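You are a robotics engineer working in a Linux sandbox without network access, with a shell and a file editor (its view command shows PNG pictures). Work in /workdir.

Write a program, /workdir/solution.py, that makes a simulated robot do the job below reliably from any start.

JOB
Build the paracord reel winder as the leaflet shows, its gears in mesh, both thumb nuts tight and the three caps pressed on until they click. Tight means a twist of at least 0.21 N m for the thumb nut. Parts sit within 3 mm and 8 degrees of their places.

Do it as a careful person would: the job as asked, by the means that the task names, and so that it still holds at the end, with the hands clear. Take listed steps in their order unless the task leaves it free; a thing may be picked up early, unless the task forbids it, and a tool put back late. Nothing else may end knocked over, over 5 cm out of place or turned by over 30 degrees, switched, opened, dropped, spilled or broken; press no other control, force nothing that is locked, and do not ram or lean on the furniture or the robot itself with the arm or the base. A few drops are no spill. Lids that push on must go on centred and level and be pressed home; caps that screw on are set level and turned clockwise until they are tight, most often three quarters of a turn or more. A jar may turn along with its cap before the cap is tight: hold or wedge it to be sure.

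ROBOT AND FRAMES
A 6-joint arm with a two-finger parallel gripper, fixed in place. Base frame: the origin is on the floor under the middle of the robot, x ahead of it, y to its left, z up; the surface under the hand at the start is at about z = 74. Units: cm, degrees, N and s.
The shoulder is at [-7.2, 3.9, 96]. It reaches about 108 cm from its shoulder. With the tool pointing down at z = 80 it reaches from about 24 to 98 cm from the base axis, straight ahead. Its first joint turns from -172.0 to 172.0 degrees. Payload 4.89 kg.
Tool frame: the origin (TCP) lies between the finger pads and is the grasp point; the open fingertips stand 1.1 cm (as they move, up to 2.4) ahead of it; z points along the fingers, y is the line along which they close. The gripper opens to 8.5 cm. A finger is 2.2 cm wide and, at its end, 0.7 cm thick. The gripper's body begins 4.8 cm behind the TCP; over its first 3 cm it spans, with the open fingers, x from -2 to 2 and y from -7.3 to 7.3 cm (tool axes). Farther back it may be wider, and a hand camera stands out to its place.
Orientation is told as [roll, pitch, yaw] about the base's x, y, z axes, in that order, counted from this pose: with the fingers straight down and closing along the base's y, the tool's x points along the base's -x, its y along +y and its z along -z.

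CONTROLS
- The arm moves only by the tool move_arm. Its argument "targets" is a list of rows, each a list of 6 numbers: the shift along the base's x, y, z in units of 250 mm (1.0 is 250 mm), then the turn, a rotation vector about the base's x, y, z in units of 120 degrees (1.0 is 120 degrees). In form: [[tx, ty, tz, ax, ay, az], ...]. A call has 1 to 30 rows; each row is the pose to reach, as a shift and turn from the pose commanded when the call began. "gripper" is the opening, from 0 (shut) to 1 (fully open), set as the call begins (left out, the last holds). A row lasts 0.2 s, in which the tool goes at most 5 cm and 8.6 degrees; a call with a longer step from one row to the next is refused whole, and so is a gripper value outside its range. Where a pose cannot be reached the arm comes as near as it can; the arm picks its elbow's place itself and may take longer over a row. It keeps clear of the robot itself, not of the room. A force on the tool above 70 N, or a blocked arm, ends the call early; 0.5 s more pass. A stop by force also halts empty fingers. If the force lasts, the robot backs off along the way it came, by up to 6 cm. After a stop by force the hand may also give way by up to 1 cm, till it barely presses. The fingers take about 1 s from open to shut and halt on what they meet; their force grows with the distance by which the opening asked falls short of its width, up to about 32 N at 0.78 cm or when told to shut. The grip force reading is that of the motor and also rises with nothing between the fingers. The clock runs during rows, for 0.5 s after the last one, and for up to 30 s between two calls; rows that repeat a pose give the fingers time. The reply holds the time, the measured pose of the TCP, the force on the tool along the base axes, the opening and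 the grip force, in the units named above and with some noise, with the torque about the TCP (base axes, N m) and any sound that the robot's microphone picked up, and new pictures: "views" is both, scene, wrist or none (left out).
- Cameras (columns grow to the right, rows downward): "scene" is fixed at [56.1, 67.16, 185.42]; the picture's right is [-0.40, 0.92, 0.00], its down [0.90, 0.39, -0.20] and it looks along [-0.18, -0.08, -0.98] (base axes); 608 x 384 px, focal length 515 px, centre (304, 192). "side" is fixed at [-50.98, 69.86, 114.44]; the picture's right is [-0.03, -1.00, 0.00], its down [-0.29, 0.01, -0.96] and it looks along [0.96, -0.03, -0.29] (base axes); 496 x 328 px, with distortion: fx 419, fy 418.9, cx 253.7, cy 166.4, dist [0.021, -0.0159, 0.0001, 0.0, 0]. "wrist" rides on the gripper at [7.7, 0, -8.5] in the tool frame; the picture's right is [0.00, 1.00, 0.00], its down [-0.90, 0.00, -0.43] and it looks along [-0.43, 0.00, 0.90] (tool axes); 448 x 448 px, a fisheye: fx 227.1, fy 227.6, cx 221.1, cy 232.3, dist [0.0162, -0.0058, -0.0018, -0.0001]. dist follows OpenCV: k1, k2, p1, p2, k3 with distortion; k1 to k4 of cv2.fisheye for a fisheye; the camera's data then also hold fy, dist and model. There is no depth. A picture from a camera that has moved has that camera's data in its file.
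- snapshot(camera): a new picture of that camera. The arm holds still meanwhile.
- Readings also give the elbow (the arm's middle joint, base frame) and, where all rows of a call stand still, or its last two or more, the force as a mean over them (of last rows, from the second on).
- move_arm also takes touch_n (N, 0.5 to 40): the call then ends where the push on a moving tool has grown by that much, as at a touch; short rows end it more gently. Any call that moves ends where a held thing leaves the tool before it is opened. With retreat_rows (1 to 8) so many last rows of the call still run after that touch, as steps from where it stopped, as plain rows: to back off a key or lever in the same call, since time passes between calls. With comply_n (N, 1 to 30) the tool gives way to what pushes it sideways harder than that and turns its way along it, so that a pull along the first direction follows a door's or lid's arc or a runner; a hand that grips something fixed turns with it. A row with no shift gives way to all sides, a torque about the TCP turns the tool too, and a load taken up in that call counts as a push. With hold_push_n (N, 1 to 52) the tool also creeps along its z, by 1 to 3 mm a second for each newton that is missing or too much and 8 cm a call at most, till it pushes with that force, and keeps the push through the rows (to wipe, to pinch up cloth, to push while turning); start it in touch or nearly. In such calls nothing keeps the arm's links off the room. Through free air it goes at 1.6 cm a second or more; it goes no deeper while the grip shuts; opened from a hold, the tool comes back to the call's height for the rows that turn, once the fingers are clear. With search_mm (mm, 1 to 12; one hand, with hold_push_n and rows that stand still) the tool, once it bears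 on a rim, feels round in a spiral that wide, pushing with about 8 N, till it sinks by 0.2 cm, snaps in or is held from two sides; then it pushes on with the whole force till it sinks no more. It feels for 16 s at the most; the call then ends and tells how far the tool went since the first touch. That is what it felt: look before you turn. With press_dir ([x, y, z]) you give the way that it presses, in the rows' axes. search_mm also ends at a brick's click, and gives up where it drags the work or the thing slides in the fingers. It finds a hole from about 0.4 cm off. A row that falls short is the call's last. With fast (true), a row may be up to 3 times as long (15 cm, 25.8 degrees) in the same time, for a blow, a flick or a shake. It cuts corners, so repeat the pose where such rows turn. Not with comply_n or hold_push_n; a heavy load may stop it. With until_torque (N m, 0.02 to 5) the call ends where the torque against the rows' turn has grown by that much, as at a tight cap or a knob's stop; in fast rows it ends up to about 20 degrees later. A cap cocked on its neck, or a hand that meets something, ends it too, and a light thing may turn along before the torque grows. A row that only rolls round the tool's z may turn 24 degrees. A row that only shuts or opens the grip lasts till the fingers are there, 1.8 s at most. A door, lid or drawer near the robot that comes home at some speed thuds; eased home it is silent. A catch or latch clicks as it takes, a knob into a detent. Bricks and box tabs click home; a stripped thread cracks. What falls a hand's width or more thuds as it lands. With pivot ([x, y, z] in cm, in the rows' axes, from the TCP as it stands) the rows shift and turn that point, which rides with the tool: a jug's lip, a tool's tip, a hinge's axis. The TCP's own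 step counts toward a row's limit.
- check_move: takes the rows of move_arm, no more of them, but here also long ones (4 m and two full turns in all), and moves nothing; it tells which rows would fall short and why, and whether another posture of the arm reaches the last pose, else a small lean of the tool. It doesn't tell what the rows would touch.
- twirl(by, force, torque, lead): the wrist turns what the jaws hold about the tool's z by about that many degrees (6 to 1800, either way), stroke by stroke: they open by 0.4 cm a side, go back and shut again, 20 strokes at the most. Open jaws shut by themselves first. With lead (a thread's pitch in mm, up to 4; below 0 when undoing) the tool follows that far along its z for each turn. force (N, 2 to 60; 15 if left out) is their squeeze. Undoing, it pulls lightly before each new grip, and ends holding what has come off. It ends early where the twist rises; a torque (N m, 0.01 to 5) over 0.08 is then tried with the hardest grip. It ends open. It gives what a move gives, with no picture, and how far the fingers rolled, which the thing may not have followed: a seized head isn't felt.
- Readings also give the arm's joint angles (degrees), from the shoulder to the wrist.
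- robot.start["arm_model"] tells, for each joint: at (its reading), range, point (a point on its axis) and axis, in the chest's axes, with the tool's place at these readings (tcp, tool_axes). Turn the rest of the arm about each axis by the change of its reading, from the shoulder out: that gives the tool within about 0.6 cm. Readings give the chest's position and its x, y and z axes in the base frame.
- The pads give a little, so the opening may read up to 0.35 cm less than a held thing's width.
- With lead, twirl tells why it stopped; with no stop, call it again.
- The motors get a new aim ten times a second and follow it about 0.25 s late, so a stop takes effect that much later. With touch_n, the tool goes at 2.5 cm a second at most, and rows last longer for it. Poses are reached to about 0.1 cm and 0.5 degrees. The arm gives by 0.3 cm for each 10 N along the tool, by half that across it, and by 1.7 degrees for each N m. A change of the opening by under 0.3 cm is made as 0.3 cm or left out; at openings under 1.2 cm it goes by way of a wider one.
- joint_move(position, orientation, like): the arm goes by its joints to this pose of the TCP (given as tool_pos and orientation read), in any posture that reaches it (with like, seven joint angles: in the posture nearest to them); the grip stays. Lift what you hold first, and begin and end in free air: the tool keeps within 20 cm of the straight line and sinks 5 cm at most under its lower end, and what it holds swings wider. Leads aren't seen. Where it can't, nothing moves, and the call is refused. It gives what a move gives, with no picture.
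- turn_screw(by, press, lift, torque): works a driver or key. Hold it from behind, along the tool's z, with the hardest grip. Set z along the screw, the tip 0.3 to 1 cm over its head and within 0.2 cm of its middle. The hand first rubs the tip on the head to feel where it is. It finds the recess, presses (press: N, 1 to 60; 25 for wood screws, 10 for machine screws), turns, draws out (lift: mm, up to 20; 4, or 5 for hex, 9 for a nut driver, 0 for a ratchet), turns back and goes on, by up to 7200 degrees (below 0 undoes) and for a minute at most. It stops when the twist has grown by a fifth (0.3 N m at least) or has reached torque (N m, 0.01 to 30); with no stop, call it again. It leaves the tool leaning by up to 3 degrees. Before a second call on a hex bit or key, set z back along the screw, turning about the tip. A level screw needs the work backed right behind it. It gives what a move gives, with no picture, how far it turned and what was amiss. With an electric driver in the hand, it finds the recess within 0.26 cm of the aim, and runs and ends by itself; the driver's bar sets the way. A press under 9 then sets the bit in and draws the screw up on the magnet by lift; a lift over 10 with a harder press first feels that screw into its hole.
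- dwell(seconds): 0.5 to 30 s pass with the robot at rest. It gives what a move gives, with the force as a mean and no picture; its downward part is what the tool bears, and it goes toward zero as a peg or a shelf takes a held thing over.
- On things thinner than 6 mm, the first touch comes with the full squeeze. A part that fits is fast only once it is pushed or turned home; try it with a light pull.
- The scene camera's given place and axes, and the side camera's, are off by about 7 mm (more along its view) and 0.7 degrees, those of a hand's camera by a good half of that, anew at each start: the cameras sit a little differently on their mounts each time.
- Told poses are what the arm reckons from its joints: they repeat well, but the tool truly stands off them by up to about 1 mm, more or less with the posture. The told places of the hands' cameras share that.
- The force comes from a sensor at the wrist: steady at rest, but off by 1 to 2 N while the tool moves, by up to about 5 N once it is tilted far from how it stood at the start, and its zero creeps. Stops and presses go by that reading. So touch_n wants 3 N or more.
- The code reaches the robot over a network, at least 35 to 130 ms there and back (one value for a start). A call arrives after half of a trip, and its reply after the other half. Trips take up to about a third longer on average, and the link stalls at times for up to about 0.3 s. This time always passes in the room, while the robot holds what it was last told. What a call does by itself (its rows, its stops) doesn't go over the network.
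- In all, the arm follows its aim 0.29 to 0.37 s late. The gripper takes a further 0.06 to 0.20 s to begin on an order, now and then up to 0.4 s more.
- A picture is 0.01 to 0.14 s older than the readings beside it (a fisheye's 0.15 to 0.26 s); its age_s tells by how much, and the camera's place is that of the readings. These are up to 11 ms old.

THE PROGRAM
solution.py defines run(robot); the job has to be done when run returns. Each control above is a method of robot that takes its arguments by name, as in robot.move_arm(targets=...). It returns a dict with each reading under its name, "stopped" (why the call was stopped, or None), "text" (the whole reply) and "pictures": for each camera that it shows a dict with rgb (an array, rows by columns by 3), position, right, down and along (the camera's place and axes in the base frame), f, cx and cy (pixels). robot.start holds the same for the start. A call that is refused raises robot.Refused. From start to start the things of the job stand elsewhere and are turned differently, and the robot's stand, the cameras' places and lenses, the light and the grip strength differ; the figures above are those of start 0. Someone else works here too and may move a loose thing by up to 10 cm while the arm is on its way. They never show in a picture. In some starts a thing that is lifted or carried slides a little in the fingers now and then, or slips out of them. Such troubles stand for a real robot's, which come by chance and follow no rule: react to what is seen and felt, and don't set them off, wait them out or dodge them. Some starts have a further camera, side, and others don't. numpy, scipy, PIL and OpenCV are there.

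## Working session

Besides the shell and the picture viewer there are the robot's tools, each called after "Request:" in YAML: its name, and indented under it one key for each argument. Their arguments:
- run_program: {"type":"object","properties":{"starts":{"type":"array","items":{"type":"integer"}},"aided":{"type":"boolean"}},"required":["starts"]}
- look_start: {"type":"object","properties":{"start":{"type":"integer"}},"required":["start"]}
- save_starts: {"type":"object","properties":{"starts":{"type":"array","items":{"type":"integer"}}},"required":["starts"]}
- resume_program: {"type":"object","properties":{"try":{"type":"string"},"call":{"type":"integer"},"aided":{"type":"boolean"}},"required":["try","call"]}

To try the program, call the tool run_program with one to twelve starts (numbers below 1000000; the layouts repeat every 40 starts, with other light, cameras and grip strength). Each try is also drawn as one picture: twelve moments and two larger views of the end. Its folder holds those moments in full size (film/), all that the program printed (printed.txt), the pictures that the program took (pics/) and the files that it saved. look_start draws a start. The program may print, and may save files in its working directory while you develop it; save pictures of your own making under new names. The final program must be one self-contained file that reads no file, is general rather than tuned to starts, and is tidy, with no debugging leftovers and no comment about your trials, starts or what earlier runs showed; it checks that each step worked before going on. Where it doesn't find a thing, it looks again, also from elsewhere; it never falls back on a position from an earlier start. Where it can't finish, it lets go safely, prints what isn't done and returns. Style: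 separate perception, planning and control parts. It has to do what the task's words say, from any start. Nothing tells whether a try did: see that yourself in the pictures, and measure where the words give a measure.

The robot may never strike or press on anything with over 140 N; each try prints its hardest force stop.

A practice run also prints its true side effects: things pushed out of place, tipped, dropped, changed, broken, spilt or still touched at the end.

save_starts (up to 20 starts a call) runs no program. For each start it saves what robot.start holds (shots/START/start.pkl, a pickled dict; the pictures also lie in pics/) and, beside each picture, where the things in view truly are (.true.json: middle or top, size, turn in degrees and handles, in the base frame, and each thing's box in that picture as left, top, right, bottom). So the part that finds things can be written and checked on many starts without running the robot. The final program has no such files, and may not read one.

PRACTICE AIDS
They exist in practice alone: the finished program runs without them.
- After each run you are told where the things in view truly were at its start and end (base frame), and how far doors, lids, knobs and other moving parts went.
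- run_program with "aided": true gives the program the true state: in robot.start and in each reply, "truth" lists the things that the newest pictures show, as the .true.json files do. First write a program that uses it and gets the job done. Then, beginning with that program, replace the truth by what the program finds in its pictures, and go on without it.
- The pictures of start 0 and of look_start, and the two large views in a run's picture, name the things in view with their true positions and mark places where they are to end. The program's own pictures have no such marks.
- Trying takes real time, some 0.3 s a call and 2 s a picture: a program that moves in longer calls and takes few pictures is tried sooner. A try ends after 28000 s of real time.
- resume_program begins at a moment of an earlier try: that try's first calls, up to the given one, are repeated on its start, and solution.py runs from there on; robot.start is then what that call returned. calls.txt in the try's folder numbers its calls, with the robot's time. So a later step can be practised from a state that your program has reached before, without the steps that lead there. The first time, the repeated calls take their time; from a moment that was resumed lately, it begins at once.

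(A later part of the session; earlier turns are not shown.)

```bash
cd /workdir && cat src/25_kit.py src/30_site.py
```

```text
# ----------------------------------------------------------------------------------------------
# The kit: its parts and their places, as the leaflet shows them
# ----------------------------------------------------------------------------------------------

BASE_LENGTH, BASE_WIDTH, BASE_TOP = 30.5, 9.0, 1.35
PIN_X = (-12.95, -7.365, -1.585, 2.973, 9.444)
PIN_TOP = (6.8, 8.22, 6.87, 10.87, 6.8)
SLOT_X = 13.43
LABEL = (-7.29, 3.78, -4.38, -3.04)
PLATE_HALF = (12.8, 2.0)
GUIDE_EYE = np.array([(-0.2, -0.95, 7.0), (0.2, 0.95, 8.9)])


def base_shape():
    x, y = BASE_LENGTH / 2, BASE_WIDTH / 2
    shape = Shape(0.2).frame(-x, x, -y, y, BASE_TOP).frame(-x, x, -y, y, 0.0, 0.3).block(-x, x, -y, y, 0, BASE_TOP)
    shape.frame(*LABEL, BASE_TOP, 0.5).frame(SLOT_X - 0.23, SLOT_X + 0.23, -0.64, 0.64, BASE_TOP)
    for pin, top in zip(PIN_X, PIN_TOP):
        shape.drum(0.38, BASE_TOP, top - 0.1, pin)
    return shape


def tube_shape(radius, height):
    shape = Shape(0.1).ring(radius, height).ring(0.42, height).drum(radius, 0, height)
    return shape.ring(radius, 0.0, weight=0.4).ring(0.42, 0.0)


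def nut_shape():
    shape = Shape(0.1).ring(1.36, 1.38).ring(0.44, 1.38).ring(1.36, 0.55, weight=0.5).drum(1.36, 0.55, 1.38)
    return shape.ring(0.8, 0.05).ring(0.8, 0.55).ring(0.44, 0.05).drum(0.8, 0.05, 0.55, weight=0)


def cap_shape():
    shape = Shape(0.1).ring(0.96, 1.4, weight=0.3).ring(1.18, 1.05).ring(1.18, 0.0, weight=0.5).ring(0.5, 0.0)
    return shape.drum(1.18, 0, 1.05).drum(0.96, 1.05, 1.4, weight=0)


def gear_shape(teeth, root, tip, hub, squared):
    shape = Shape().drum(tip, 0, 1.0, weight=0).drum(1.03, 1.0, hub).ring(1.03, hub).ring(0.43, 0.0)
    for index, z, side in itertools.product(range(teeth), (0.0, 1.0), (-1, 1)):
        shape.line(*carry(upright(0, 0, z, 360 * index / teeth), [(root, 0.25 * side, 0), (tip, 0.11 * side, 0)]))
    if not squared:
        return shape.ring(0.43, hub)
    shape.frame(-0.66, 0.66, -0.66, 0.66, 4.7).ring(0.43, 4.7).posts(0.66, 0.66, hub, 4.7, 0.3)
    return shape.block(-0.66, 0.66, -0.66, 0.66, hub, 4.7)


def plate_shape():
    x, y = PLATE_HALF
    shape = Shape(0.15).frame(-x, x, -y, y, 0.8).block(-x, x, -y, y, 0, 0.8).ring(0.555, 0.8, -8.41)
    for x, radius in ((-11.2, 0.43), (-5.6, 1.1), (0.175, 0.43), (4.74, 1.1), (11.2, 0.43)):
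        shape.ring(radius, 0.8, x)
    return shape


def reel_shape():
    shape = Shape().ring(3.1, 4.1).ring(3.1, 0.3, weight=0.5).frame(-0.72, 0.72, -0.72, 0.72, 4.1, 2.0)
    return shape.drum(3.1, 3.8, 4.1, weight=0).drum(3.1, 0, 0.3, weight=0).drum(1.43, 0.3, 3.8)


def crank_shape():
    shape = Shape().ring(1.53, 1.4).ring(1.53, 0.0, weight=0.4).drum(1.53, 0, 1.4).frame(-0.71, 0.71, -0.71, 0.71, 1.4)
    shape.drum(0.81, 0.73, 3.6, -3.78, weight=0.4).ring(0.52, 4.0, -3.78, weight=0.3).block(-4.5, -1, -0.75, 0.75, 0, 0.73)
    for y, z in itertools.product((-0.75, 0.75), (0.0, 0.73)):
        shape.line((-1.4, y, z), (-4.5, y, z))
    return shape.drum(0.55, 3.6, 4.0, -3.78, weight=0)


def guide_shape():
    shape = Shape().drum(0.44, 1.35, 7.0).drum(0.76, 0.9, 1.35).ring(0.76, 1.35).ring(0.76, 0.9, weight=0.5)
    shape.block(-0.18, 0.18, -0.58, 0.58, 0, 0.9).frame(-0.18, 0.18, -0.58, 0.58, 0).posts(0.18, 0.58, 0, 0.9)
    shape.clear.append(GUIDE_EYE)
    for radius in (0.58, 0.95):
        eye = [(0.0, radius * x, 7.9 + radius * y) for x, y, _ in map(heading, range(0, 360, 20))]
        for index, corner in enumerate(eye):
            shape.line(eye[index - 1], corner)
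    return shape


def on_holder(shape):
    """Adds the wooden block in which the cord guide stands."""
    return shape.frame(-2.8, 2.8, -2.8, 2.8, 0.95).block(-2.8, 2.8, -2.8, 2.8, -0.5, 0.95)


def on_sticks(shape):
    """Adds the wooden sticks on which the bridge plate lies."""
    return shape.block(-8.3, -6.3, -3.2, 3.2, -1.2, 0).block(6.3, 8.3, -3.2, 3.2, -1.2, 0).block(-7, 7, -1, 1, -1.2, 0)


@dataclass(eq=False)
class Kind:
    """A kind of part."""
    name: str
    shape: Shape
    radius: float
    height: float
    face: tuple = ()           # inner radius, outer radius and height of a ring of even colour
    tints: tuple = ()          # how that colour may show against the table's wood
    width: float = 0.0         # where the fingers take it
    tips: tuple = ()           # heights of the fingertips over its foot, the best first
    period: int = 0            # the turn after which it looks the same; 0 if it is round
    oblong: tuple = ()         # half the length and width of its face, if that is a rectangle
    turns: tuple = (0,)        # the turns to try when looking for it
    look_alikes: tuple = (0,)  # further turns after which it looks nearly the same
    rest: float = 0.0          # height of its foot while it lies ready
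    lying: Shape = None        # its shape with what it lies on
    tilts: tuple = (0,)        # the tilts about its y axis in which it can rest on a table
    slack: float = 3.0         # how far from the first of these it may be let go, to fall into it
    waists: tuple = ()         # heights on its axis, with its widths there, at which it can be taken when fallen

    def __post_init__(self):
        self.lying = self.lying or self.shape

    def resting(self, tilt):
        """Its pose in this tilt, with its middle over the origin and its lowest point at z = 0."""
        frame = pose(axes=rotation((0, tilt, 0))) @ upright(0, 0, -self.height / 2)
        return shifted(frame, -carry(frame, np.vstack(self.shape.solids()))[:, 2].min() * UP)


BRASS = [(-0.07, 0.5, 0.05), (-0.32, -0.15, 0.7)]     # in plain light and in glare
STEEL, BLACK, WHITE = [(-0.33, -0.4, 0.55)], [(-0.29, -0.41, -0.5)], [(-0.33, -0.4, 0.7)]
BLUE, RED, YELLOW = [(-0.82, -1.23, -0.4)], [(0.98, -0.4, -0.2)], [(-0.19, 0.75, 0.45)]
ORANGE, PALE_WOOD = [(0.6, 0.2, 0.3)], [(-0.08, 0.05, 0.3)]
BASE = Kind("base", base_shape(), 15.9, max(PIN_TOP))
BUSH = Kind("bush", tube_shape(0.89, 0.87), 0.9, 0.87, (0.5, 0.8, 0.87), BRASS, 1.8, (0.2,),
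            tilts=(0, 90), waists=((0.45, 1.8),), slack=40)
PILLAR = Kind("pillar", tube_shape(0.9, 3.4), 0.9, 3.4, (0.5, 0.8, 3.4), STEEL, 1.8, (1.0, 2.1),
              tilts=(0, 90), waists=((1.9, 1.8), (2.6, 1.8)), slack=6)
NUT = Kind("thumb nut", nut_shape(), 1.4, 1.4, (0.6, 1.25, 1.4), BRASS, 2.78, (0.3,),
           tilts=(0, 90, 180), waists=((0.95, 2.78),), slack=15)
CAP = Kind("cap", cap_shape(), 1.2, 1.4, (0.0, 1.0, 1.4), BLACK, 2.36, (0.25,),
           tilts=(0, 90, 180), waists=((0.6, 2.36),), slack=30)
SMALL_GEAR = Kind("small gear", gear_shape(12, 1.5, 2.04, 3.45, True), 2.05, 4.7, (0.7, 1.5, 1.0), BLUE,
                  2.07, (1.8, 2.3), period=90, turns=range(0, 30, 4), look_alikes=range(0, 90, 30),
                  tilts=(0, 109), waists=((2.6, 2.07),), slack=30)
MIDDLE_GEAR = Kind("middle gear", gear_shape(18, 2.4, 2.97, 2.4, False), 3.0, 2.4, (1.2, 2.4, 1.0), WHITE,
                   2.07, (1.25,), period=20, turns=range(0, 20, 3), tilts=(0, 144, 180), waists=((0.5, 5.9),), slack=55)
LARGE_GEAR = Kind("large gear", gear_shape(20, 2.7, 3.25, 3.45, True), 3.25, 4.7, (1.2, 2.7, 1.0), RED,
                  2.07, (1.3, 2.0), period=90, turns=range(0, 18, 3), look_alikes=range(0, 90, 18),
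                  tilts=(0, 124), waists=((2.8, 2.07),), slack=40)
PLATE = Kind("bridge plate", plate_shape(), 13.0, 0.8, (0.6, 1.8, 0.8), YELLOW,
             4.0, (-0.7, 0.0, 0.15), period=360, oblong=PLATE_HALF, turns=(-2, 0, 2), look_alikes=(0, 180),
             rest=1.2, lying=on_sticks(plate_shape()))
REEL = Kind("reel", reel_shape(), 3.1, 4.1, (1.2, 2.9, 4.1), ORANGE,
            6.2, (1.2, 2.0), period=90, turns=range(0, 90, 9), tilts=(0, 90), waists=((3.9, 6.2),), slack=25)
CRANK = Kind("crank", crank_shape(), 4.6, 4.0, (0.9, 1.4, 1.4), BLACK,
             3.08, (0.25,), period=360, turns=range(0, 360, 6))
GUIDE = Kind("cord guide", guide_shape(), 4.0, 8.9, (1.2, 2.7, 0.95), PALE_WOOD + STEEL,
             0.94, (4.6, 5.3, 5.9, 3.9, 3.2, 2.4), period=180, oblong=(2.8, 2.8), turns=(-4, 0, 4), look_alikes=(0, 90),
             rest=0.5, lying=on_holder(guide_shape()), tilts=(93.4,), slack=60,
             waists=((4.4, 0.94), (5.2, 0.94), (3.6, 0.94)))


@dataclass(eq=False)
class Step:
    """A part's place on the base, and the height of its foot where it first meets pin or slot."""
    kind: Kind
    x: float
    z: float
    entry: float
    yaw: float = 0.0

    @property
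    def seat(self):
        return upright(self.x, 0, self.z, self.yaw)


def on_pin(kind, pin, z, yaw=0.0):
    return Step(kind, PIN_X[pin], z, PIN_TOP[pin], yaw)


STEPS = [on_pin(BUSH, 1, 1.38), on_pin(BUSH, 2, 1.38), on_pin(BUSH, 3, 1.38),
         on_pin(SMALL_GEAR, 3, 2.28), on_pin(MIDDLE_GEAR, 2, 2.28, 10.0), on_pin(LARGE_GEAR, 1, 2.28),
         on_pin(PILLAR, 0, 1.38), on_pin(PILLAR, 4, 1.38),
         Step(PLATE, (PIN_X[0] + PIN_X[4]) / 2, 4.8, max(PIN_TOP)),
         on_pin(NUT, 0, 5.6), on_pin(NUT, 4, 5.6),
         on_pin(REEL, 3, 5.76), on_pin(CRANK, 1, 5.76, 90.0),
         on_pin(CAP, 1, PIN_TOP[1] - 0.86), on_pin(CAP, 2, PIN_TOP[2] - 0.86), on_pin(CAP, 3, PIN_TOP[3] - 0.86),
         Step(GUIDE, SLOT_X, 0.42, BASE_TOP)]


@dataclass(eq=False)
class Part:
    """A loose part; `stocked` while it is still on the holder or sticks in which it came."""
    kind: Kind
    frame: np.ndarray
    stocked: bool = False

    @property
    def shape(self):
        return self.kind.lying if self.stocked else self.kind.shape

    @property
    def position(self):
        return self.frame[:3, 3]

    @property
    def middle(self):
        return carry(self.frame, self.kind.height / 2 * UP)

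    @property
    def fallen(self):
        return tilt_of(self.frame) > 30

    def at(self, frame):
        return Part(self.kind, frame, self.stocked)
# ----------------------------------------------------------------------------------------------
# Perception: the table and the leaflet
# ----------------------------------------------------------------------------------------------

TABLE_HEIGHT, TABLE_SIZE = 74.0, np.array([91.6, 57.5])
LEAFLET_WIDTH, LEAFLET_LENGTH, LEAFLET_LEAN = 42.3, 30.2, 28.0


def grid(xs, ys, z=0.0):
    """Points of a level grid, rows along y and columns along x."""
    x, y = np.meshgrid(xs, ys)
    return np.stack([x, y, np.full(x.shape, z)], -1)


def colours_at(views, points, screens=()):
    """The colour of each point in each view, NaN where the view does not show it."""
    colours = np.array([sample(view.colour, view.project(points)) for view in views])
    for colour, view in zip(colours, views):
        colour[~view.shows(points, screens=screens)] = np.nan
    return colours


def mean_seen(values, axis=0):
    """Mean of the values that are not NaN; NaN where there are none."""
    count = np.isfinite(values).sum(axis)
    return np.where(count > 0, np.nansum(values, axis) / np.maximum(count, 1), np.nan)


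@dataclass
class Table:
    """The top's middle, with x along it and y away from the robot, and half its length and depth."""
    frame: np.ndarray
    half: np.ndarray

    @property
    def z(self):
        return self.frame[2, 3]

    def inset(self, points):
        """How far inside the top's outline these points lie."""
        return (self.half - np.abs(carry(inverse(self.frame), points)[..., :2])).min(-1)

    def cells(self, step, rim=0.0):
        return carry(self.frame, grid(*(np.arange(rim - half, half - rim, step) for half in self.half)))


def best_rectangle(image, corner, step, half, band):
    """The pose and score of the rectangle along whose sides a level map falls off the most.

    The map's rows run along y and its columns along x, from `corner` in steps of `step`.
    """
    size = len(image)
    middle = np.array(image.shape[::-1]) / 2 - 0.5
    span, reach = np.round(2 * half / step).astype(int), np.round(half / step).astype(int)
    shift, best = max(1, round(band / step)), (0.0, None)
    turn_step = min(3.0, math.degrees(band / half[0]))
    for yaw in np.arange(-90.0, 90.0, turn_step):
        level = cv2.warpAffine(image, cv2.getRotationMatrix2D(tuple(middle), yaw, 1.0), (size, size), borderValue=np.nan)
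        score = np.zeros_like(level)
        for axis, length, distance in ((1, span[1], reach[0]), (0, span[0], reach[1])):
            fall = np.clip(np.nan_to_num(np.roll(level, shift, axis) - np.roll(level, -shift, axis)), -0.25, 0.25)
            fall = cv2.blur(fall, (1, length) if axis else (length, 1), borderType=cv2.BORDER_CONSTANT)
            score += (np.roll(fall, -distance, axis) - np.roll(fall, distance, axis)) * length / (2 * span.sum())
        _, top, _, place = cv2.minMaxLoc(score)
        if top > best[0]:
            centre = corner + step * (np.r_[middle, 0] + rotation((0, 0, yaw)) @ np.r_[place - middle, 0])
            best = top, upright(*centre, yaw)
    return best


def find_table(views, centre):
    """The wooden top near this point: a rectangle that is redder than the room round it."""
    points = grid(*(np.arange(-100.0, 100.0) + c for c in centre[:2]), TABLE_HEIGHT)
    redness = mean_seen(colours_at(views, points))[..., 0].astype(np.float32)
    score, frame = best_rectangle(np.clip(redness, 0.05, 0.6), points[0, 0], 1.0, TABLE_SIZE / 2, 2.0)
    if score < 0.04:
        return None
    if frame[:2, 1] @ frame[:2, 3] < 0:
        frame = turned(frame, (0, 0, 180))
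    return refine_table(Table(frame, TABLE_SIZE / 2), views)


def refine_table(table, views):
    """Moves each side of the table to where the redness falls off most steeply."""
    across, best = np.arange(-3.5, 3.6, 0.25), None
    for turn in np.arange(-2.0, 2.1, 0.5):
        frame, sides, total = table.frame @ upright(0, 0, 0, turn), [], 0.0
        for side in range(4):
            distance, length = table.half[side % 2], table.half[1 - side % 2] - 4
            band = carry(frame @ upright(0, 0, 0, 90 * side), grid(distance + across, np.arange(-length, length, 2.0)))
            redness = np.clip(mean_seen(colours_at(views, band)[..., 0]), -0.1, 0.6)
            fall = np.nansum(np.clip(redness[:, :-4] - redness[:, 4:], -0.2, 0.2), 0)
            sides.append(distance + (across[2:-2][fall.argmax()] if fall.max() > 0.5 else 0.0))
            total += fall.max()
        if best is None or total > best[0]:
            best = total, frame, np.reshape(sides, (2, 2))
    _, frame, (high, low) = best
    return Table(frame @ upright(*(high - low) / 2, 0), (high + low) / 2)


def leaflet_sheet(foot):
    """The frame of the leaflet's face from that of its lower edge: y runs up the sheet."""
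    return foot @ pose(axes=rotation((90 - LEAFLET_LEAN, 0, 0)))


@functools.cache
def leaflet_shape():
    half = LEAFLET_WIDTH / 2
    return Shape(0.5).frame(-half, half, 0, LEAFLET_LENGTH, 0).block(-half, half, 0, LEAFLET_LENGTH, -0.3, 0)


def find_leaflet(views, table):
    """The lower edge of the leaflet: a bright sheet that leans back, with wood round it."""
    half = LEAFLET_WIDTH / 2
    rim = [((x, 0), (0, -1)) for x in np.arange(1 - half, half, 2.0)]
    rim += [((side * half, y), (side, 0)) for side in (-1, 1) for y in np.arange(1.0, 26.0, 2.0)]
    place, outward = np.array(rim).transpose(1, 0, 2)
    place, outward = np.c_[place, np.zeros(len(rim))], np.c_[outward, np.zeros(len(rim))]
    best = (0.0, None)
    for turn in (-8, -4, 0, 4, 8):
        axes = table.frame @ upright(0, 0, 0, turn)
        feet = carry(axes, grid(np.arange(half - table.half[0], table.half[0] - half), np.arange(-12, table.half[1] - 8)))
        feet = feet.reshape(-1, 1, 3)
        inner, outer = (colours_at(views, feet + (place + side * outward) @ leaflet_sheet(axes)[:3, :3].T)
                        for side in (-0.8, 0.8))
        step = np.minimum(outer[..., 0] - inner[..., 0], 0.3) + 0.3 * np.minimum(inner[..., 2] - outer[..., 2], 0.8)
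        score = np.nansum(mean_seen(step), -1) / len(rim)
        if score.max() > best[0]:
            best = score.max(), pose(feet[score.argmax(), 0], axes[:3, :3])
    return best[1] if best[0] > 0.15 else None


def refine_leaflet(foot, views):
    values, _ = align(leaflet_shape(), views, lambda values, _: leaflet_sheet(slide(foot, values)), (1, 1, 3),
                      reaches=(8, 6, 4, 3, 2, 1.5))
    return slide(foot, values)
```

```bash
cd /workdir && cat src/35_parts.py
```

```text
# ----------------------------------------------------------------------------------------------
# Perception: the base and the parts
# ----------------------------------------------------------------------------------------------

# Yellowness, saturation and brightness, each in units of how much the wood varies in it.
COLOUR_AXES = np.array([(-14.5, 8.2, 0.0), (3.3, 5.8, 0.0), (0.0, 0.0, 2.9)])
LEAST_LIKENESS, SURE_LIKENESS = 0.35, 0.45
SEARCH_ORDER = (PLATE, LARGE_GEAR, SMALL_GEAR, MIDDLE_GEAR, REEL, CRANK, GUIDE, NUT, CAP, PILLAR, BUSH)


class Scene:
    """What is known of the work place."""

    def __init__(self, table):
        self.table, self.leaflet, self.base = table, None, None
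        self.loose = []      # parts on the table
        self.built = {}      # step: its part's pose on the base
        self.rests = []      # (shape, pose) of what a part has lain on

    def assembly(self, without=None):
        """The base and what is on it, as (shape, pose) pairs."""
        if self.base is None:
            return []
        return [(BASE.shape, self.base)] + [(step.kind.shape, self.base @ frame)
                                            for step, frame in self.built.items() if step is not without]

    def things(self, without=None):
        loose = [(part.shape, part.frame) for part in self.loose if part is not without]
        return self.assembly(without) + loose + self.rests

    def screens(self, without=None):
        """All that may hide something."""
        return [(leaflet_shape(), leaflet_sheet(self.leaflet))] + self.things(without)

    def bare(self, points):
        """Which points lie over the table, but not over the leaflet or the base."""
        x, y, _ = np.moveaxis(carry(inverse(self.leaflet), points), -1, 0)
        free = (self.table.inset(points) > -0.5) & ((np.abs(x) > LEAFLET_WIDTH / 2 + 0.3) | (y < -0.3))
        x, y, _ = np.moveaxis(carry(inverse(self.base), points), -1, 0)
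        return free & ((np.abs(x) > BASE_LENGTH / 2) | (np.abs(y) > BASE_WIDTH / 2))

    def wood(self, view):
        """The colour of the table in this view."""
        if view.wood is None:
            points = self.table.cells(2.0, 2.0).reshape(-1, 3)
            points = points[self.bare(points) & view.shows(points, self.screens())]
            nearest = points[np.argsort(np.linalg.norm(points - view.eye, axis=1))[:400]]
            view.wood = np.median(sample(view.colour, view.project(nearest)), 0) if len(nearest) else np.zeros(3)
        return view.wood


def square_cells(centre, reach, step):
    return grid(*(np.arange(-reach, reach, step) + c for c in centre[:2]), centre[2])


def find_base(views, scene):
    """The base: a grey rectangle on the wood, with its white label on the -y side."""
    table = scene.table
    points = square_cells(table.frame[:3, 3] + BASE_TOP * UP, np.linalg.norm(table.half), 0.5)
    redness = mean_seen(colours_at(views, points, scene.screens()[:1]))[..., 0].astype(np.float32)
    redness[table.inset(points) < 0] = np.nan
    score, frame = best_rectangle(-redness, points[0, 0], 0.5, np.array([BASE_LENGTH, BASE_WIDTH]) / 2, 0.8)
    if score < 0.1:
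        return None
    label = grid(np.arange(LABEL[0], LABEL[1], 0.25), np.arange(LABEL[2] + 0.3, LABEL[3], 0.25), BASE_TOP).reshape(-1, 3)
    frames = [shifted(turned(frame, (0, 0, turn)), -BASE_TOP * UP) for turn in (0, 180)]
    return max(frames, key=lambda option: np.nan_to_num(mean_seen(colours_at(views, carry(option, label))[..., 2].ravel())))


def calibrate(views, base):
    """How the hand camera sits on its mount, and the base's exact pose, from views of the base."""
    def place(values, view):
        view.remount(values[3:])
        return slide(base, values)

    values, support = align(BASE.shape, views, place, (1, 1, 3) + (0.5,) * 6, reaches=(9, 7, 5, 4, 3, 2, 1.5, 1.5))
    return values[3:], slide(base, values), support


def tint_match(contrast, tints):
    """About 1 where a contrast has one of these tints, about 0 where it has none or another one."""
    contrast, tints = contrast @ COLOUR_AXES.T, tints @ COLOUR_AXES.T
    strengths = np.linalg.norm(tints, axis=1)
    amount = np.maximum(contrast @ tints.T, 0.0) / strengths ** 2
    purity = amount * strengths / (np.linalg.norm(contrast, axis=-1, keepdims=True) + 1e-6)
    return (np.tanh(2.0 * amount) * purity ** 2).max(-1)


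def tint_map(views, scene, points):
    """The points' colours against the wood's, from the views that look most nearly down on them."""
    total, weights = np.zeros(points.shape), np.full(points.shape[:-1] + (1,), 1e-12)
    bare = scene.bare(points)
    for view in views:
        way = view.eye - points
        distance = np.linalg.norm(way, axis=-1)
        seen = bare & (way[..., 2] > 0.5 * distance)
        seen[seen] = view.shows(points[seen], scene.screens()[:1] + scene.assembly())
        if seen.any():
            weight = (way[seen, 2:] / distance[seen, None]) ** 6 / distance[seen, None] ** 2
            total[seen] += weight * (sample(view.colour, view.project(points[seen])) - scene.wood(view))
            weights[seen] += weight
    return (total / weights).astype(np.float32)


def ring_mean(image, inner, outer, step):
    ticks = np.arange(-math.ceil(outer / step), math.ceil(outer / step) + 1) * step
    radius = np.hypot(*np.meshgrid(ticks, ticks))
    kernel = np.clip(np.minimum(radius - inner, outer - radius) / step + 0.5, 0.0, 1.0)
    return cv2.filter2D(image, -1, kernel / kernel.sum())


def covers(part, points, margin):
    """Which points lie over or under a loose part."""
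    return part.shape.lies_over(part.frame, points - 10.0 * UP, margin)


def likely_places(kind, tints, points, known):
    """Poses at which a level map of tints may show this kind of part, the most likely first."""
    step, (inner, outer, z) = points[0, 1, 0] - points[0, 0, 0], kind.face
    if kind.oblong:
        yellowness = np.clip(tints @ COLOUR_AXES[0] / (COLOUR_AXES[0] @ kind.tints[0]), -0.5, 1.0).astype(np.float32)
        for part in known:
            yellowness[covers(part, points, 0.6)] = 0.0
        _, frame = best_rectangle(0.25 * yellowness[::2, ::2], points[0, 0], 2 * step, np.array(kind.oblong), 0.5)
        return [] if frame is None else [shifted(frame, -z * UP)]
    rim = 1.53 if kind is CRANK else kind.radius
    contrast = ring_mean(tints, inner, outer, step) - ring_mean(tints, rim + 0.1, rim + 0.7, step)
    merit = (tint_match(contrast, kind.tints) * np.linalg.norm(contrast @ COLOUR_AXES.T, axis=-1) ** 0.5).astype(np.float32)
    peaks = (merit > 0.1) & (merit == cv2.dilate(merit, np.ones((7, 7))))
    spots = points[peaks][np.argsort(-merit[peaks])]
    for part in known:
        spots = spots[~covers(part, spots, 0.6 * rim)]
    return [pose(spot - z * UP) for spot in spots[:24]]


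def face_points(part):
    """Points at which a view from above shows the part's colour."""
    if part.fallen:
        body = part.kind.shape.solids()[0]
        return carry(part.frame, 0.7 * body + 0.3 * body.mean(0))
    inner, outer, z = part.kind.face
    return carry(part.frame, [radius * heading(yaw) + z * UP for radius in np.linspace(inner, outer, 3) for yaw in range(0, 360, 30)])


def best_views(part, views, screens, count=3):
    """The nearest views that show most of this part."""
    face = face_points(part)
    clear = [view for view in views if view.shows(face, screens).mean() > 0.7]
    return sorted(clear, key=lambda view: np.linalg.norm(view.eye - face[0]) + gap(view.eye, face[0]))[:count]


def edge_scores(shape, frame, views, screens, shifts=np.zeros((1, 3))):
    """How clearly the views show the shape's edges after each of these small shifts, from 0 to 1."""
    found, possible = np.zeros(len(shifts)), 1e-9
    for view in views:
        edges = edges_in_view(shape, frame, view, screens)
        if len(edges):
            pixels = view.project(carry(frame, edges[:, :3]) + shifts[:, None])
            found += view.edge_strength(pixels, outline(edges, frame, view)[1]) @ edges[:, 6]
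            possible += edges[:, 6].sum()
    return found / possible


def colour_match(part, views, scene):
    tints = np.array([np.median(sample(view.colour, view.project(face_points(part))), 0) - scene.wood(view) for view in views])
    return tint_match(tints, part.kind.tints).max()


def likeness(part, views, scene, screens):
    """How much the views look like this part, by edges and colour, from 0 to 1."""
    return edge_scores(part.shape, part.frame, views, screens)[0] * math.sqrt(colour_match(part, views, scene))


def evidence(part, views, scene, screens):
    """The length of sharply fitting edges that this pose accounts for; it can be compared between poses."""
    views, total = best_views(part, views, screens, 4), 0.0
    for view in views:
        edges = edges_in_view(part.shape, part.frame, view, screens)
        if len(edges):
            pixels, normals = outline(edges, part.frame, view)
            offset, clearness = view.nearest_edges(pixels, normals, 1.5)
            overlap = np.exp(-((pixels[:, None] - pixels) ** 2).sum(-1) / 1.5 ** 2).sum(1)
            total += ((clearness * np.exp(-(offset / 0.7) ** 2) - 0.12) / overlap).sum()
    return total * math.sqrt(colour_match(part, views, scene)) if views else 0.0


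def best_shift(part, views, screens, reach, turns=(0.0,)):
    """The part moved a little, in one of these turns, to where it fits the edges best."""
    ticks = np.arange(-reach, reach + 0.01, 0.1)
    shifts, best = grid(ticks, ticks).reshape(-1, 3), (-1.0, part.frame)
    for turn in turns:
        option = turned(part.frame, (0, 0, turn), part.middle)
        scores = edge_scores(part.shape, option, views, screens, shifts)
        if scores.max() > best[0]:
            best = scores.max(), shifted(option, shifts[scores.argmax()])
    return part.at(best[1])


def has_heading(part):
    """Whether the part looks different when it is turned about the upright."""
    return bool(part.kind.period) or 30 < tilt_of(part.frame) < 170


def fit_part(part, views, scene, screens, reach=0.5, turns=(0.0,), look_alikes=(0.0,)):
    """The part where the views show it near this pose, and its likeness there; None if they do not show the place."""
    views = best_views(part, views, screens)
    if not views:
        return None, 0.0
    screens = [screen for screen in screens if gap(screen[1][:3, 3], part.position) < 30]
    if reach > 0.5:
        part = best_shift(part, views, screens, reach)
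    part = best_shift(part, views, screens, min(reach, 0.5), turns)
    values, _ = align(part.shape, views, lambda values, _: slide(part.frame, values, part.middle),
                      (0.3, 0.3, 3.0 if has_heading(part) else 1e-3), screens=screens)
    part = best_shift(part.at(slide(part.frame, values, part.middle)), views, screens, 0.0, look_alikes)
    return part, likeness(part, views, scene, screens)


def find_parts(kinds, views, scene, centre, reach):
    """Parts of these kinds (one for each entry) that lie ready round this point and are not yet known."""
    maps, found = {}, []
    for kind in sorted(set(kinds), key=SEARCH_ORDER.index):
        level, wanted, fits = round(kind.rest + kind.face[2], 1), kinds.count(kind), []
        known, screens = scene.loose + found, scene.screens() + [(part.shape, part.frame) for part in found]
        if level not in maps:
            points = square_cells((*centre[:2], scene.table.z + level), reach, 0.2)
            maps[level] = tint_map(views, scene, points), points
        for frame in likely_places(kind, *maps[level], known):
            part, score = fit_part(Part(kind, frame, True), views, scene, screens,
                                   2.4 if kind is REEL else 0.5, kind.turns, kind.look_alikes)
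            if score > LEAST_LIKENESS and not any(covers(other, part.position[None], 0.5)[0] for other in known):
                if all(gap(part.position, other.position) > 1.0 for _, other in fits):
                    fits.append((score, part))
            if sum(score > SURE_LIKENESS for score, _ in fits) >= wanted:
                break
        found += [part for _, part in sorted(fits, key=lambda fit: -fit[0])[:wanted]]
    return found


def rough_scores(shape, frame, places, views, screens):
    """How well the shape's outline from above, moved from the origin to each place, fits the blurred views."""
    edges = shape.visible(1e3 * frame[2, :3])
    edges = edges[::1 + len(edges) // 60]
    found, seen = np.zeros(len(places)), np.full(len(places), 1e-9)
    for view in views:
        near = np.linalg.norm(places[:, :2] - view.eye[:2], axis=1) < 0.8 * (view.eye[2] - places[:, 2])
        near[near] = view.shows(places[near] + 0.7 * UP, screens)
        if near.any():
            normals = outline(edges, shifted(frame, places[near].mean(0)), view)[1]
            pixels = view.project((carry(frame, edges[:, :3]) + places[near, None]).astype(np.float32))
            found[near] += view.edge_strength(pixels, normals, 1.3) @ edges[:, 6] / edges[:, 6].sum()
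            seen[near] += 1
    return found / seen


def known_edges(view, scene):
    """The points at which this view shows edges of what is known, the base's label among them."""
    label = grid(np.arange(LABEL[0], LABEL[1], 0.3), np.arange(LABEL[2], LABEL[3], 0.3), BASE_TOP).reshape(-1, 3)
    seen = [carry(frame, edges_in_view(shape, frame, view)[:, :3]) for shape, frame in scene.screens()]
    return np.vstack([carry(scene.base, label), *seen])


def find_fallen(kind, places, views, scene):
    """The best evidence of a part of this kind that rests in any way at one of these places, and that part."""
    screens, found = scene.screens(), [(0.0, None)]
    views = [view.ignoring(known_edges(view, scene)) for view in views]
    for tilt in kind.tilts:
        rest = kind.resting(tilt)
        step = min(15, round(30 / max(kind.radius, kind.height / 2)))
        yaws = range(0, 360, step) if 0 < tilt < 180 else range(0, min(kind.period, 360) or 1, step)
        scores = np.array([rough_scores(kind.shape, upright(0, 0, 0, yaw) @ rest, places, views, screens) for yaw in yaws])
        for _ in range(5):
            turn, index = np.unravel_index(scores.argmax(), scores.shape)
            near = np.linalg.norm(places - places[index], axis=1) < 1.5
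            scores[np.ix_(np.abs(wrap(np.array(yaws) - yaws[turn])) < 90, near)] = 0.0
            part = Part(kind, upright(*places[index], yaws[turn]) @ rest)
            part, _ = fit_part(part, views, scene, screens, 0.3, (-step / 3, 0, step / 3) if len(yaws) > 1 else (0,),
                               (0,) if tilt else kind.look_alikes)
            if part:
                found.append((evidence(part, views, scene, screens), part))
    return max(found, key=lambda option: option[0])


def has_moved(part, view, scene):
    """Whether a near view shows that a loose part is no longer where it was."""
    way = view.eye - part.position
    if way[2] < gap(view.eye, part.position) or way[2] > 35:
        return False
    fitted, score = fit_part(part, [view], scene, scene.screens(part), 0.3)
    return fitted is not None and score < LEAST_LIKENESS - 0.1


def refit_base(view, scene, screens):
    """The base's pose as this one view shows it, or None if it is not where it was."""
    def place(values, _=None):
        return shifted(slide(scene.base, values), values[3] * UP)

    values, support = align(BASE.shape, [view], place, (0.3, 0.3, 0.5, 0.1), (6, 4, 3, 2, 1.5), screens)
    return place(values) if support > 0.45 else None


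def fit_held(kind, held, view):
    """A held part's pose in the tool frame, taking its height for granted, and the share of its edges found."""
    frame = view.tool @ held
    values, support = align(kind.shape, [view], lambda values, _: slide(frame, values),
                            (0.2, 0.2, 3.0 if kind.period and kind is not GUIDE else 1e-3), (5, 3, 2, 1.5))
    return inverse(view.tool) @ slide(frame, values), support
```

```bash
cd /workdir && cat src/50_planning.py src/55_grasps.py
```

```text
# ----------------------------------------------------------------------------------------------
# Planning: what the arm reaches, and what is in its way
# ----------------------------------------------------------------------------------------------

WALL_GAPS = (1.5, 0.0, 15.0)     # room beside the table: right, behind, left
ROLL_LIMIT = 168.0
LOWER_HALF = np.array([(0, 0, -1)] + [heading(yaw) * c - UP * s for yaw in range(0, 360, 45)
                                      for c, s in ((1, 0), (0.71, 0.71))])


def posture(tool):
    """The last joint's angle and balls (centre, radius) round the arm; None if out of reach."""
    axis = tool[:3, 2]
    wrist = tool[:3, 3] - TOOL_LENGTH * axis
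    swing = bearing(wrist - SHOULDER) - math.degrees(math.asin(WRIST_ASIDE / max(gap(wrist, SHOULDER), 14.0)))
    ahead, left = heading(swing), heading(swing + 90)
    back = np.cross(left, axis)
    back /= np.linalg.norm(back)
    knuckle = wrist + WRIST_LINK * back
    forearm_end = knuckle - WRIST_ASIDE * left
    span = np.linalg.norm(forearm_end - SHOULDER)
    if not 22.0 < span < UPPER_ARM + FOREARM - 0.9:
        return None
    rise = math.asin((forearm_end - SHOULDER)[2] / span)
    rise += math.acos((UPPER_ARM ** 2 + span ** 2 - FOREARM ** 2) / (2 * UPPER_ARM * span))
    elbow = SHOULDER + UPPER_ARM * (ahead * math.cos(rise) + UP * math.sin(rise))
    links = ((elbow, elbow + 15 * left, 6.5), (elbow, forearm_end, 4.5), (forearm_end - 1.8 * left, knuckle, 4.5),
             (knuckle + 2 * back, wrist, 4.5), (wrist - 2 * axis, wrist + 10 * axis, 4.5))
    balls = np.array([(*centre, radius) for start, end, radius in links for centre in np.linspace(start, end, 5)])
    roll = math.degrees(math.atan2(np.cross(back, tool[:3, 0]) @ axis, back @ tool[:3, 0]))
    return roll, balls


class Relief:
    """A height map of the table with the leaflet and these (shape, pose) things on it.

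    It is kept in copies that are widened by growing margins.
    """

    CELL, MARGINS, RIM = 0.2, (0.25, 0.6, 1.3), 4.0

    def __init__(self, table, leaflet, things):
        self.table, self.to_table, self.costs = table, inverse(table.frame), {}
        size = np.ceil(2 * (table.half + self.RIM) / self.CELL).astype(int)
        heights = np.full(size[::-1], table.z, np.float32)
        if leaflet is None:
            heights += LEAFLET_LENGTH
        else:
            cells = grid(*(np.arange(count) * self.CELL - half - self.RIM for count, half in zip(size, table.half)))
            x, y, _ = np.moveaxis(carry(inverse(leaflet) @ table.frame, cells), -1, 0)
            lean = math.radians(LEAFLET_LEAN)
            rise = np.clip((y + 0.25) / math.tan(lean), 0.0, LEAFLET_LENGTH * math.cos(lean))
            heights += rise * (np.abs(x) < LEAFLET_WIDTH / 2 + 0.4)
        for corners in (carry(frame, solid) for shape, frame in things for solid in shape.solids()):
            outline = cv2.convexHull(np.round(self._cells(corners)).astype(np.int32))
            mask = cv2.fillConvexPoly(np.zeros(heights.shape, np.uint8), outline, 1) > 0
            heights[mask] = np.maximum(heights[mask], corners[:, 2].max())
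        self.maps = [cv2.dilate(heights, cv2.getStructuringElement(cv2.MORPH_ELLIPSE, (2 * round(margin / self.CELL) + 1,) * 2))
                     for margin in self.MARGINS]

    def _cells(self, points):
        return (carry(self.to_table, points)[..., :2] + self.table.half + self.RIM) / self.CELL

    def heights(self, points, level):
        columns, rows = np.round(self._cells(points)).astype(int).T
        inside = (columns >= 0) & (rows >= 0) & (columns < self.maps[0].shape[1]) & (rows < self.maps[0].shape[0])
        heights = np.full(len(points), self.table.z)
        heights[inside] = self.maps[level][rows[inside], columns[inside]]
        return heights

    def wall_room(self, points):
        x, y, _ = carry(self.to_table, points).T
        (length, depth), (right, behind, left) = self.table.half, WALL_GAPS
        return np.minimum(np.minimum(length + right - x, depth + behind - y), length + left + x)

    def arm_room(self, tool, opening):
        """How far arm and hand stay off the walls and the arm off things; negative where it cannot take this pose."""
        arm = posture(tool)
        if arm is None or abs(arm[0]) > ROLL_LIMIT:
            return -100.0
        centres, radii = arm[1][:, :3], arm[1][:, 3]
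        hand = carry(tool, gripper_points(round(opening, 1))[::7])
        room = min((self.wall_room(centres) - radii).min(), self.wall_room(hand).min())
        for level, margin, left in ((2, 1.5, 1.5), (1, 0.6, 0.5), (0, 0.2, -100.0)):
            if self.lift_needed((centres[:, None] + (radii[:, None, None] + margin) * LOWER_HALF).reshape(-1, 3), level) < 0:
                break
            room = min(room, left)
        return room

    def lift_needed(self, points, level):
        """How far these points have to rise to be above everything."""
        return (self.heights(points, level) - points[:, 2]).max()

    def crowding(self, tool, opening):
        """A cost for how close this pose comes to things and walls; infinite where it touches them."""
        points = carry(tool, gripper_points(round(opening, 1)))
        if self.lift_needed(points, 0) > -0.1:
            return math.inf
        room = self.arm_room(tool, opening)
        if room < 0:
            return math.inf
        close = [cost for level, cost in ((1, 2.0), (2, 0.7)) if self.lift_needed(points, level) > -0.1]
        return sum(close) + 0.8 * max(0.0, 3.0 - room) + max(0.0, abs(posture(tool)[0]) - 140) / 20

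    def descent_cost(self, tool, opening, headroom):
        """The cost of coming down to this pose from above; infinite where that cannot be done."""
        key = (tool.round(2) + 0.0).tobytes(), opening, headroom
        if key not in self.costs:
            cost = self.crowding(tool, opening)
            self.costs[key] = cost if cost < math.inf and self.arm_room(shifted(tool, headroom * UP), opening) >= 0 else math.inf
        return self.costs[key]


def relief_of(scene, without=None):
    return Relief(scene.table, scene.leaflet, scene.things(without))


def blend(start, goal, turn):
    """Poses in small steps from start to goal, with the tool turning by `turn` about the vertical."""
    yaw, lean = yaw_of(start), lean_of(start)
    count = 1 + int(max(gap(start[:3, 3], goal[:3, 3]) / 2.0, abs(turn) / 7.0, abs(lean_of(goal) - lean) / 5.0))
    between = [pose(start[:3, 3] + share * (goal[:3, 3] - start[:3, 3]),
                    tool_axes(yaw + share * turn, lean + share * (lean_of(goal) - lean)))
               for share in np.arange(1, count) / count]
    return [start, *between, goal]


def arch(relief, poses, points, level, lowest):
    """The same way, rising no earlier and staying up no longer than these points of the hand need."""
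    needed = []
    for tool in poses:
        placed = carry(tool, points)
        needed.append(tool[2, 3] + max(relief.lift_needed(placed, level) + 1.0 + 0.5 * level, lowest - placed[:, 2].min()))
    needed = np.pad(needed, 1, "edge")
    needed = np.r_[poses[0][2, 3], np.maximum(np.maximum(needed[:-2], needed[2:]), needed[1:-1]), poses[-1][2, 3]]
    heights = np.minimum(np.maximum.accumulate(needed), np.maximum.accumulate(needed[::-1])[::-1])
    return [shifted(tool, (z - tool[2, 3]) * UP) for tool, z in zip([poses[0], *poses, poses[-1]], heights)]


def courses(start, goal, hub):
    """Level ways from start to goal, the plainest first: straight, or by a place where the tool turns."""
    middle = (start[:3, 3] + goal[:3, 3]) / 2
    short = wrap(yaw_of(goal) - yaw_of(start))
    for via, turn in itertools.product((None, middle, (middle + hub) / 2, hub), (short, short - math.copysign(360, short))):
        if via is None:
            yield blend(start, goal, turn)
            continue
        for before, after in ((0.0, 1.0), (0.5, 0.5), (0.0, 0.0), (1.0, 1.0)):
            first, second = (pose(via, tool_axes(yaw_of(start) + share * turn, lean_of(end) * (before != after)))
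                             for share, end in ((before, start), (after, goal)))
            yield (blend(start, first, before * turn) + blend(first, second, (after - before) * turn)
                   + blend(second, goal, (1 - after) * turn))


def plan_route(relief, start, goal, openings, load=(), lowest=0.0):
    """A way for the tool over everything, while its opening goes from one value to another.

    load: points of a held part in the tool frame.  lowest: the least height over the table on the way.
    """
    points = np.vstack([gripper_points(opening) for opening in np.unique(np.linspace(*openings, 3).round(1))] + [*load])
    hub = carry(relief.table.frame, (0, 6 - relief.table.half[1], 0))
    hub[2] = min(start[2, 3], goal[2, 3])
    least_room = min(2.0, *(relief.arm_room(tool, max(openings)) for tool in (start, goal))) - 0.3
    for level, floor in ((2, lowest), (1, lowest), (0, lowest), (0, 0.0)):
        for poses in courses(start, goal, hub):
            route = arch(relief, poses, points, level, relief.table.z + floor)
            if all(relief.arm_room(tool, max(openings)) >= max(least_room, -10.0) for tool in route[1:]):
                return route
    return None


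def plan_look(relief, tool, target, distance, lowest, screens=(), yaw=None, lean=0.0):
    """A pose near this one from which the hand camera looks down at the target."""
    options = []
    for trial_yaw, trial_lean, aside in itertools.product(range(0, 360, 15), (-35, -20, -10, 0, 10, 20, 35), (10, -10, 28)):
        axes = tool_axes(trial_yaw, trial_lean)
        eye = target - distance * tool_axes(trial_yaw, trial_lean + aside)[:, 2]
        turn = abs(wrap(trial_yaw - (yaw_of(tool) if yaw is None else yaw)))
        cost = abs(trial_lean + aside - lean) / 10 + abs(aside - 10) / 15 + abs(trial_lean) / 40 + turn / (90 if yaw is None else 15)
        options.append((cost, pose(eye - axes @ CAMERA_IN_TOOL, axes), eye))
    for _, look, eye in sorted(options, key=lambda option: option[0]):
        look = shifted(look, max(0.0, relief.table.z + lowest - look[2, 3]) * UP)
        hidden = any(shape.hides(carry(inverse(frame), eye), carry(inverse(frame), target), 0.0) for shape, frame in screens)
        if not hidden and relief.crowding(shifted(look, -2.0 * UP), FULL_OPENING) < math.inf \
                and relief.arm_room(look, FULL_OPENING) > 3.0:
            return look
    return None
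# ----------------------------------------------------------------------------------------------
# Planning: how to take a part and where to set it
# ----------------------------------------------------------------------------------------------

MOST_LEAN = 65
HEADROOM = 7.0       # free height that a grasp needs above it, for looking and lifting


@dataclass
class Grasp:
    """The tool's pose round a part, the part's width there, and the opening with which the hand comes down."""
    cost: float
    tool: np.ndarray
    width: float
    opening: float = 0.0


@dataclass
class Release:
    """A part's pose where it is let go, and the opening with which the hand goes up."""
    cost: float
    frame: np.ndarray
    opening: float


@functools.cache
def grip_on(kind, tips, yaw, lean):
    """The tool's pose in an upright part's frame, with the lowest corner of the fingertips at this height."""
    axes, angle = tool_axes(yaw, lean), math.radians(lean)
    aside = float(np.clip(1.5 * math.tan(angle), -0.7, 0.7))
    height = tips + (FINGER_HALF_WIDTH - abs(aside)) * abs(math.sin(angle))
    return pose(height * UP - axes @ (aside, 0.0, finger_reach(kind.width)), axes)


def upright_grasps(part, fineness):
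    """The ways to take a part that stands on its foot, with angles in steps of `fineness`."""
    kind = part.kind
    leans = range(-MOST_LEAN + MOST_LEAN % fineness, MOST_LEAN + 1, fineness)
    for lean, (rank, tips), yaw in itertools.product(leans, enumerate(kind.tips), range(0, 360, 180 if kind is PLATE else fineness)):
        yield Grasp(abs(lean) / 8 + 0.4 * rank, part.frame @ grip_on(kind, tips, yaw, lean), kind.width)


def waist_grasps(part):
    """The ways to take a fallen part across its axis, with the fingers closing level."""
    along = bearing(part.frame[:3, 2])
    yaws = range(0, 360, 20) if tilt_of(part.frame) > 170 else (along, along + 180)
    for yaw, lean, (waist, width), depth, aside in itertools.product(
            yaws, range(-MOST_LEAN, MOST_LEAN + 1, 5), part.kind.waists, (1.0, 0.6, 0.3), (0.0, -0.5, 0.5)):
        axes = tool_axes(yaw, lean)
        place = carry(part.frame, waist * UP) - axes @ (aside, 0.0, finger_reach(width) - depth)
        yield Grasp((lean / 25) ** 2 + 3 * (1.0 - depth) + abs(aside), pose(place, axes), width)


def misses(shape, frame, tool, opening):
    """Whether the hand, at this opening, can go straight up and down round a thing."""
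    return not shape.lies_over(frame, carry(tool, gripper_points(round(opening, 1))), 0.15).any()


def closes_freely(part, grasp):
    """Whether the fingers, closing on a part, touch it only where they are meant to."""
    points = carry(inverse(part.frame) @ grasp.tool, gripper_points(round(grasp.width + 0.3, 1)))
    return not part.kind.shape.contains(points, 0.1).any()


def plan_release(relief, kind, grasp, held, goals, rise, budget=math.inf):
    """The cheapest of these goals, (cost, pose) pairs, to which the hand can come down by `rise` with a part."""
    best, grip = None, inverse(held)
    for cost, frame in goals:
        if cost >= budget:
            continue
        tool = frame @ grip
        cost += abs(wrap(yaw_of(tool) - yaw_of(grasp.tool))) / 600
        if cost >= budget or abs(lean_of(tool)) > MOST_LEAN + 1:
            continue
        for opening in (grasp.width + 1.0, grasp.width + 2.0)[:1 + (kind is GUIDE)]:
            total = cost + relief.descent_cost(tool, opening, rise)
            if total < budget and misses(kind.shape, frame, tool, opening):
                best, budget = Release(total, frame, opening), total
    return best


def plan_transfer(scene, part, grasps, goals_for, rise):
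    """The best grasp and release for a loose part, or None; goals_for(held) lists the goals for a grasp."""
    relief, best, budget = relief_of(scene, part), None, math.inf
    for grasp, (play, tightness) in itertools.product(sorted(grasps, key=lambda grasp: grasp.cost), ((2.0, 0.0), (1.0, 1.0))):
        cost, opening = grasp.cost + tightness, grasp.width + play
        if cost < budget:
            cost += relief.descent_cost(grasp.tool, opening, HEADROOM)
        if cost < budget and misses(part.shape, part.frame, grasp.tool, opening) and closes_freely(part, grasp):
            held = inverse(grasp.tool) @ part.frame
            release = plan_release(relief, part.kind, grasp, held, goals_for(held, grasp.width), rise, budget - cost)
            if release:
                best, budget = (Grasp(cost, grasp.tool, grasp.width, opening), release), cost + release.cost
    return best


def plan_fitting(scene, part, step):
    """The best way to bring a part to its seat; a bush may be let slide down the end of its shaft.

    Of the fallen parts only the cord guide goes there at once: it cannot be stood on the table first.
    """
    kind, seat, rise = part.kind, scene.base @ step.seat, step.entry + 2.0 - step.z

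    def goals(fineness, tidy_cost=0.0):
        drops = (0.0, 1.0, 2.7) if kind is BUSH else (0.0,)
        listed = [(0.5 * drop, seat @ upright(0, 0, drop, turn)) for drop in drops for turn in range(0, 360, kind.period or fineness)]
        return lambda held, width: [(cost + tidy_cost * tilt_of(TOOL_DOWN @ held[:3, :3]), frame) for cost, frame in listed]

    if part.fallen:
        return plan_transfer(scene, part, waist_grasps(part), goals(5, 0.1), rise) if kind is GUIDE else None
    return (plan_transfer(scene, part, upright_grasps(part, 10), goals(10), rise)
            or plan_transfer(scene, part, upright_grasps(part, 5), goals(5), rise))


def free_spots(scene, part):
    """The places on the table with the most room round them."""
    cells = scene.table.cells(2.0, 8.0).reshape(-1, 3)
    relief = relief_of(scene, part)
    taken = scene.table.cells(1.0).reshape(-1, 3)
    taken = taken[relief.heights(taken, 1) > scene.table.z + 0.1]
    room = np.array([np.linalg.norm(taken - cell, axis=1).min() for cell in cells])
    merit, spots = np.minimum(room, 11.0) - 0.05 * np.linalg.norm(cells - scene.base[:3, 3], axis=1), []
    for cell, around in zip(cells[np.argsort(-merit)], room[np.argsort(-merit)]):
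        if len(spots) < 4 and around > min(part.kind.radius + 1.5, 6.0) and all(gap(cell, spot) > 8 for spot in spots) \
                and relief.arm_room(pose(cell + 4.0 * UP, tool_axes(bearing(cell))), 5.0) > 3.0:
            spots.append(cell)
    return spots


def resting_cost(kind, tilt):
    """A cost for letting a part go in this tilt: it should come to rest on its foot, or else nearer to that."""
    costs = [abs(tilt - rest) / 12 + (rest / 9 if rank else 0.0) for rank, rest in enumerate(kind.tilts)
             if abs(tilt - rest) <= (3.0 if rank else kind.slack)]
    return min(costs, default=math.inf)


def table_goals(relief, kind, spots, held, width):
    """Goals for setting a held part down on one of these spots; a lying one is to point at the robot."""
    corners, goals = np.vstack(kind.shape.solids()), []
    for lean in range(-MOST_LEAN, MOST_LEAN + 1, 5):
        frame = pose(axes=tool_axes(0, lean)) @ held
        cost = resting_cost(kind, tilt_of(frame))
        if cost == math.inf:
            continue
        lowest = carry(frame, corners)[:, 2].min()
        drop = max(0.0, lowest + 0.2 - (gripper_points(round(width, 1)) @ tool_axes(0, lean)[2]).min())
        frame = shifted(frame, (drop - lowest) * UP - carry(frame, kind.height / 2 * UP) * (1, 1, 0))
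        for (rank, spot), yaw in itertools.product(enumerate(spots if drop < 1.0 else ()), range(0, 360, 30)):
            goal = upright(*spot, yaw) @ frame
            away = abs(wrap(bearing(goal[:3, 2]) - bearing(SHOULDER - spot))) * (60 < tilt_of(goal) < 170)
            if kind is not PLATE or relief.lift_needed(carry(goal, kind.shape.edges[:, :3]), 2) < 0:
                goals.append((cost + (lean / 25) ** 2 + 3 * drop + 0.3 * rank + away / 20, goal))
    return sorted(goals, key=lambda goal: goal[0])


def plan_staging(scene, part):
    """A way to move a part to a free place, more nearly upright, from where it can be taken in a better way."""
    goals_for = functools.partial(table_goals, relief_of(scene, part), part.kind, free_spots(scene, part))
    return plan_transfer(scene, part, waist_grasps(part) if part.fallen else upright_grasps(part, 5), goals_for, HEADROOM)


def plan_setting_down(scene, part, grasp, held):
    """Where to set the part in the hand down on the table."""
    relief = relief_of(scene)
    goals = table_goals(relief, part.kind, free_spots(scene, part), held, grasp.width)
    return plan_release(relief, part.kind, grasp, held, goals, HEADROOM)


def landing_places(scene, centre, reach):
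    """The points round this one at which a part can lie: on the table, or on the broad top of something."""
    relief = relief_of(scene)
    places = square_cells(centre, reach, 0.3).reshape(-1, 3)
    places[:, 2] = relief.heights(places, 0)
    around = np.array([relief.heights(places + 1.8 * heading(yaw), 0) for yaw in range(0, 360, 30)])
    return places[((np.abs(around - places[:, 2]) < 0.02).mean(0) > 0.4) & (scene.table.inset(places) > 0)]


def plan_sightings(scene, tool, opening, wide):
    """Poses at and beside this one from which to look at the base, past a held part that may be wide."""
    relief = relief_of(scene)
    beside = [shifted(tool, side * scene.base[:3, 1] + UP) for side in (-7.0, 7.0)]
    beside = sorted((look for look in beside if relief.arm_room(look, opening) > 1.0), key=lambda look: gap(look[:3, 3], SHOULDER))
    return beside if wide else [tool] + beside


def plan_twirl(scene, step):
    """The upright grip on a nut from which the hand has the most room for a quarter turn back."""
    seat = scene.base @ step.seat
    relief = relief_of(scene, step)
    costs = [relief.descent_cost(seat @ grip_on(NUT, NUT.tips[0], yaw, 0), NUT.width + 1.0, 5.0) for yaw in range(0, 360, 5)]
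    swept = [np.roll(costs, 1 - index)[:21] for index in range(len(costs))]
    index = int(np.argmin([cost.max() + cost.mean() for cost in swept]))
    return grip_on(NUT, NUT.tips[0], 5 * index, 0) if np.isfinite(swept[index].max()) else None


def plan_press(scene, point, swing=0):
    """The pose in which the shut fingertips, upright, rest on this point and can turn clockwise by `swing`."""
    relief = relief_of(scene)
    tools = [pose(point + finger_reach(0.0) * UP, tool_axes(yaw)) for yaw in range(0, 360, 10)]
    costs = np.array([relief.descent_cost(shifted(tool, 0.4 * UP), 0.0, 4.0) for tool in tools])
    costs = np.max([np.roll(costs, turn // 10) for turn in range(0, swing + 1, 10)], 0)
    return tools[int(costs.argmin())] if costs.min() < math.inf else None
```

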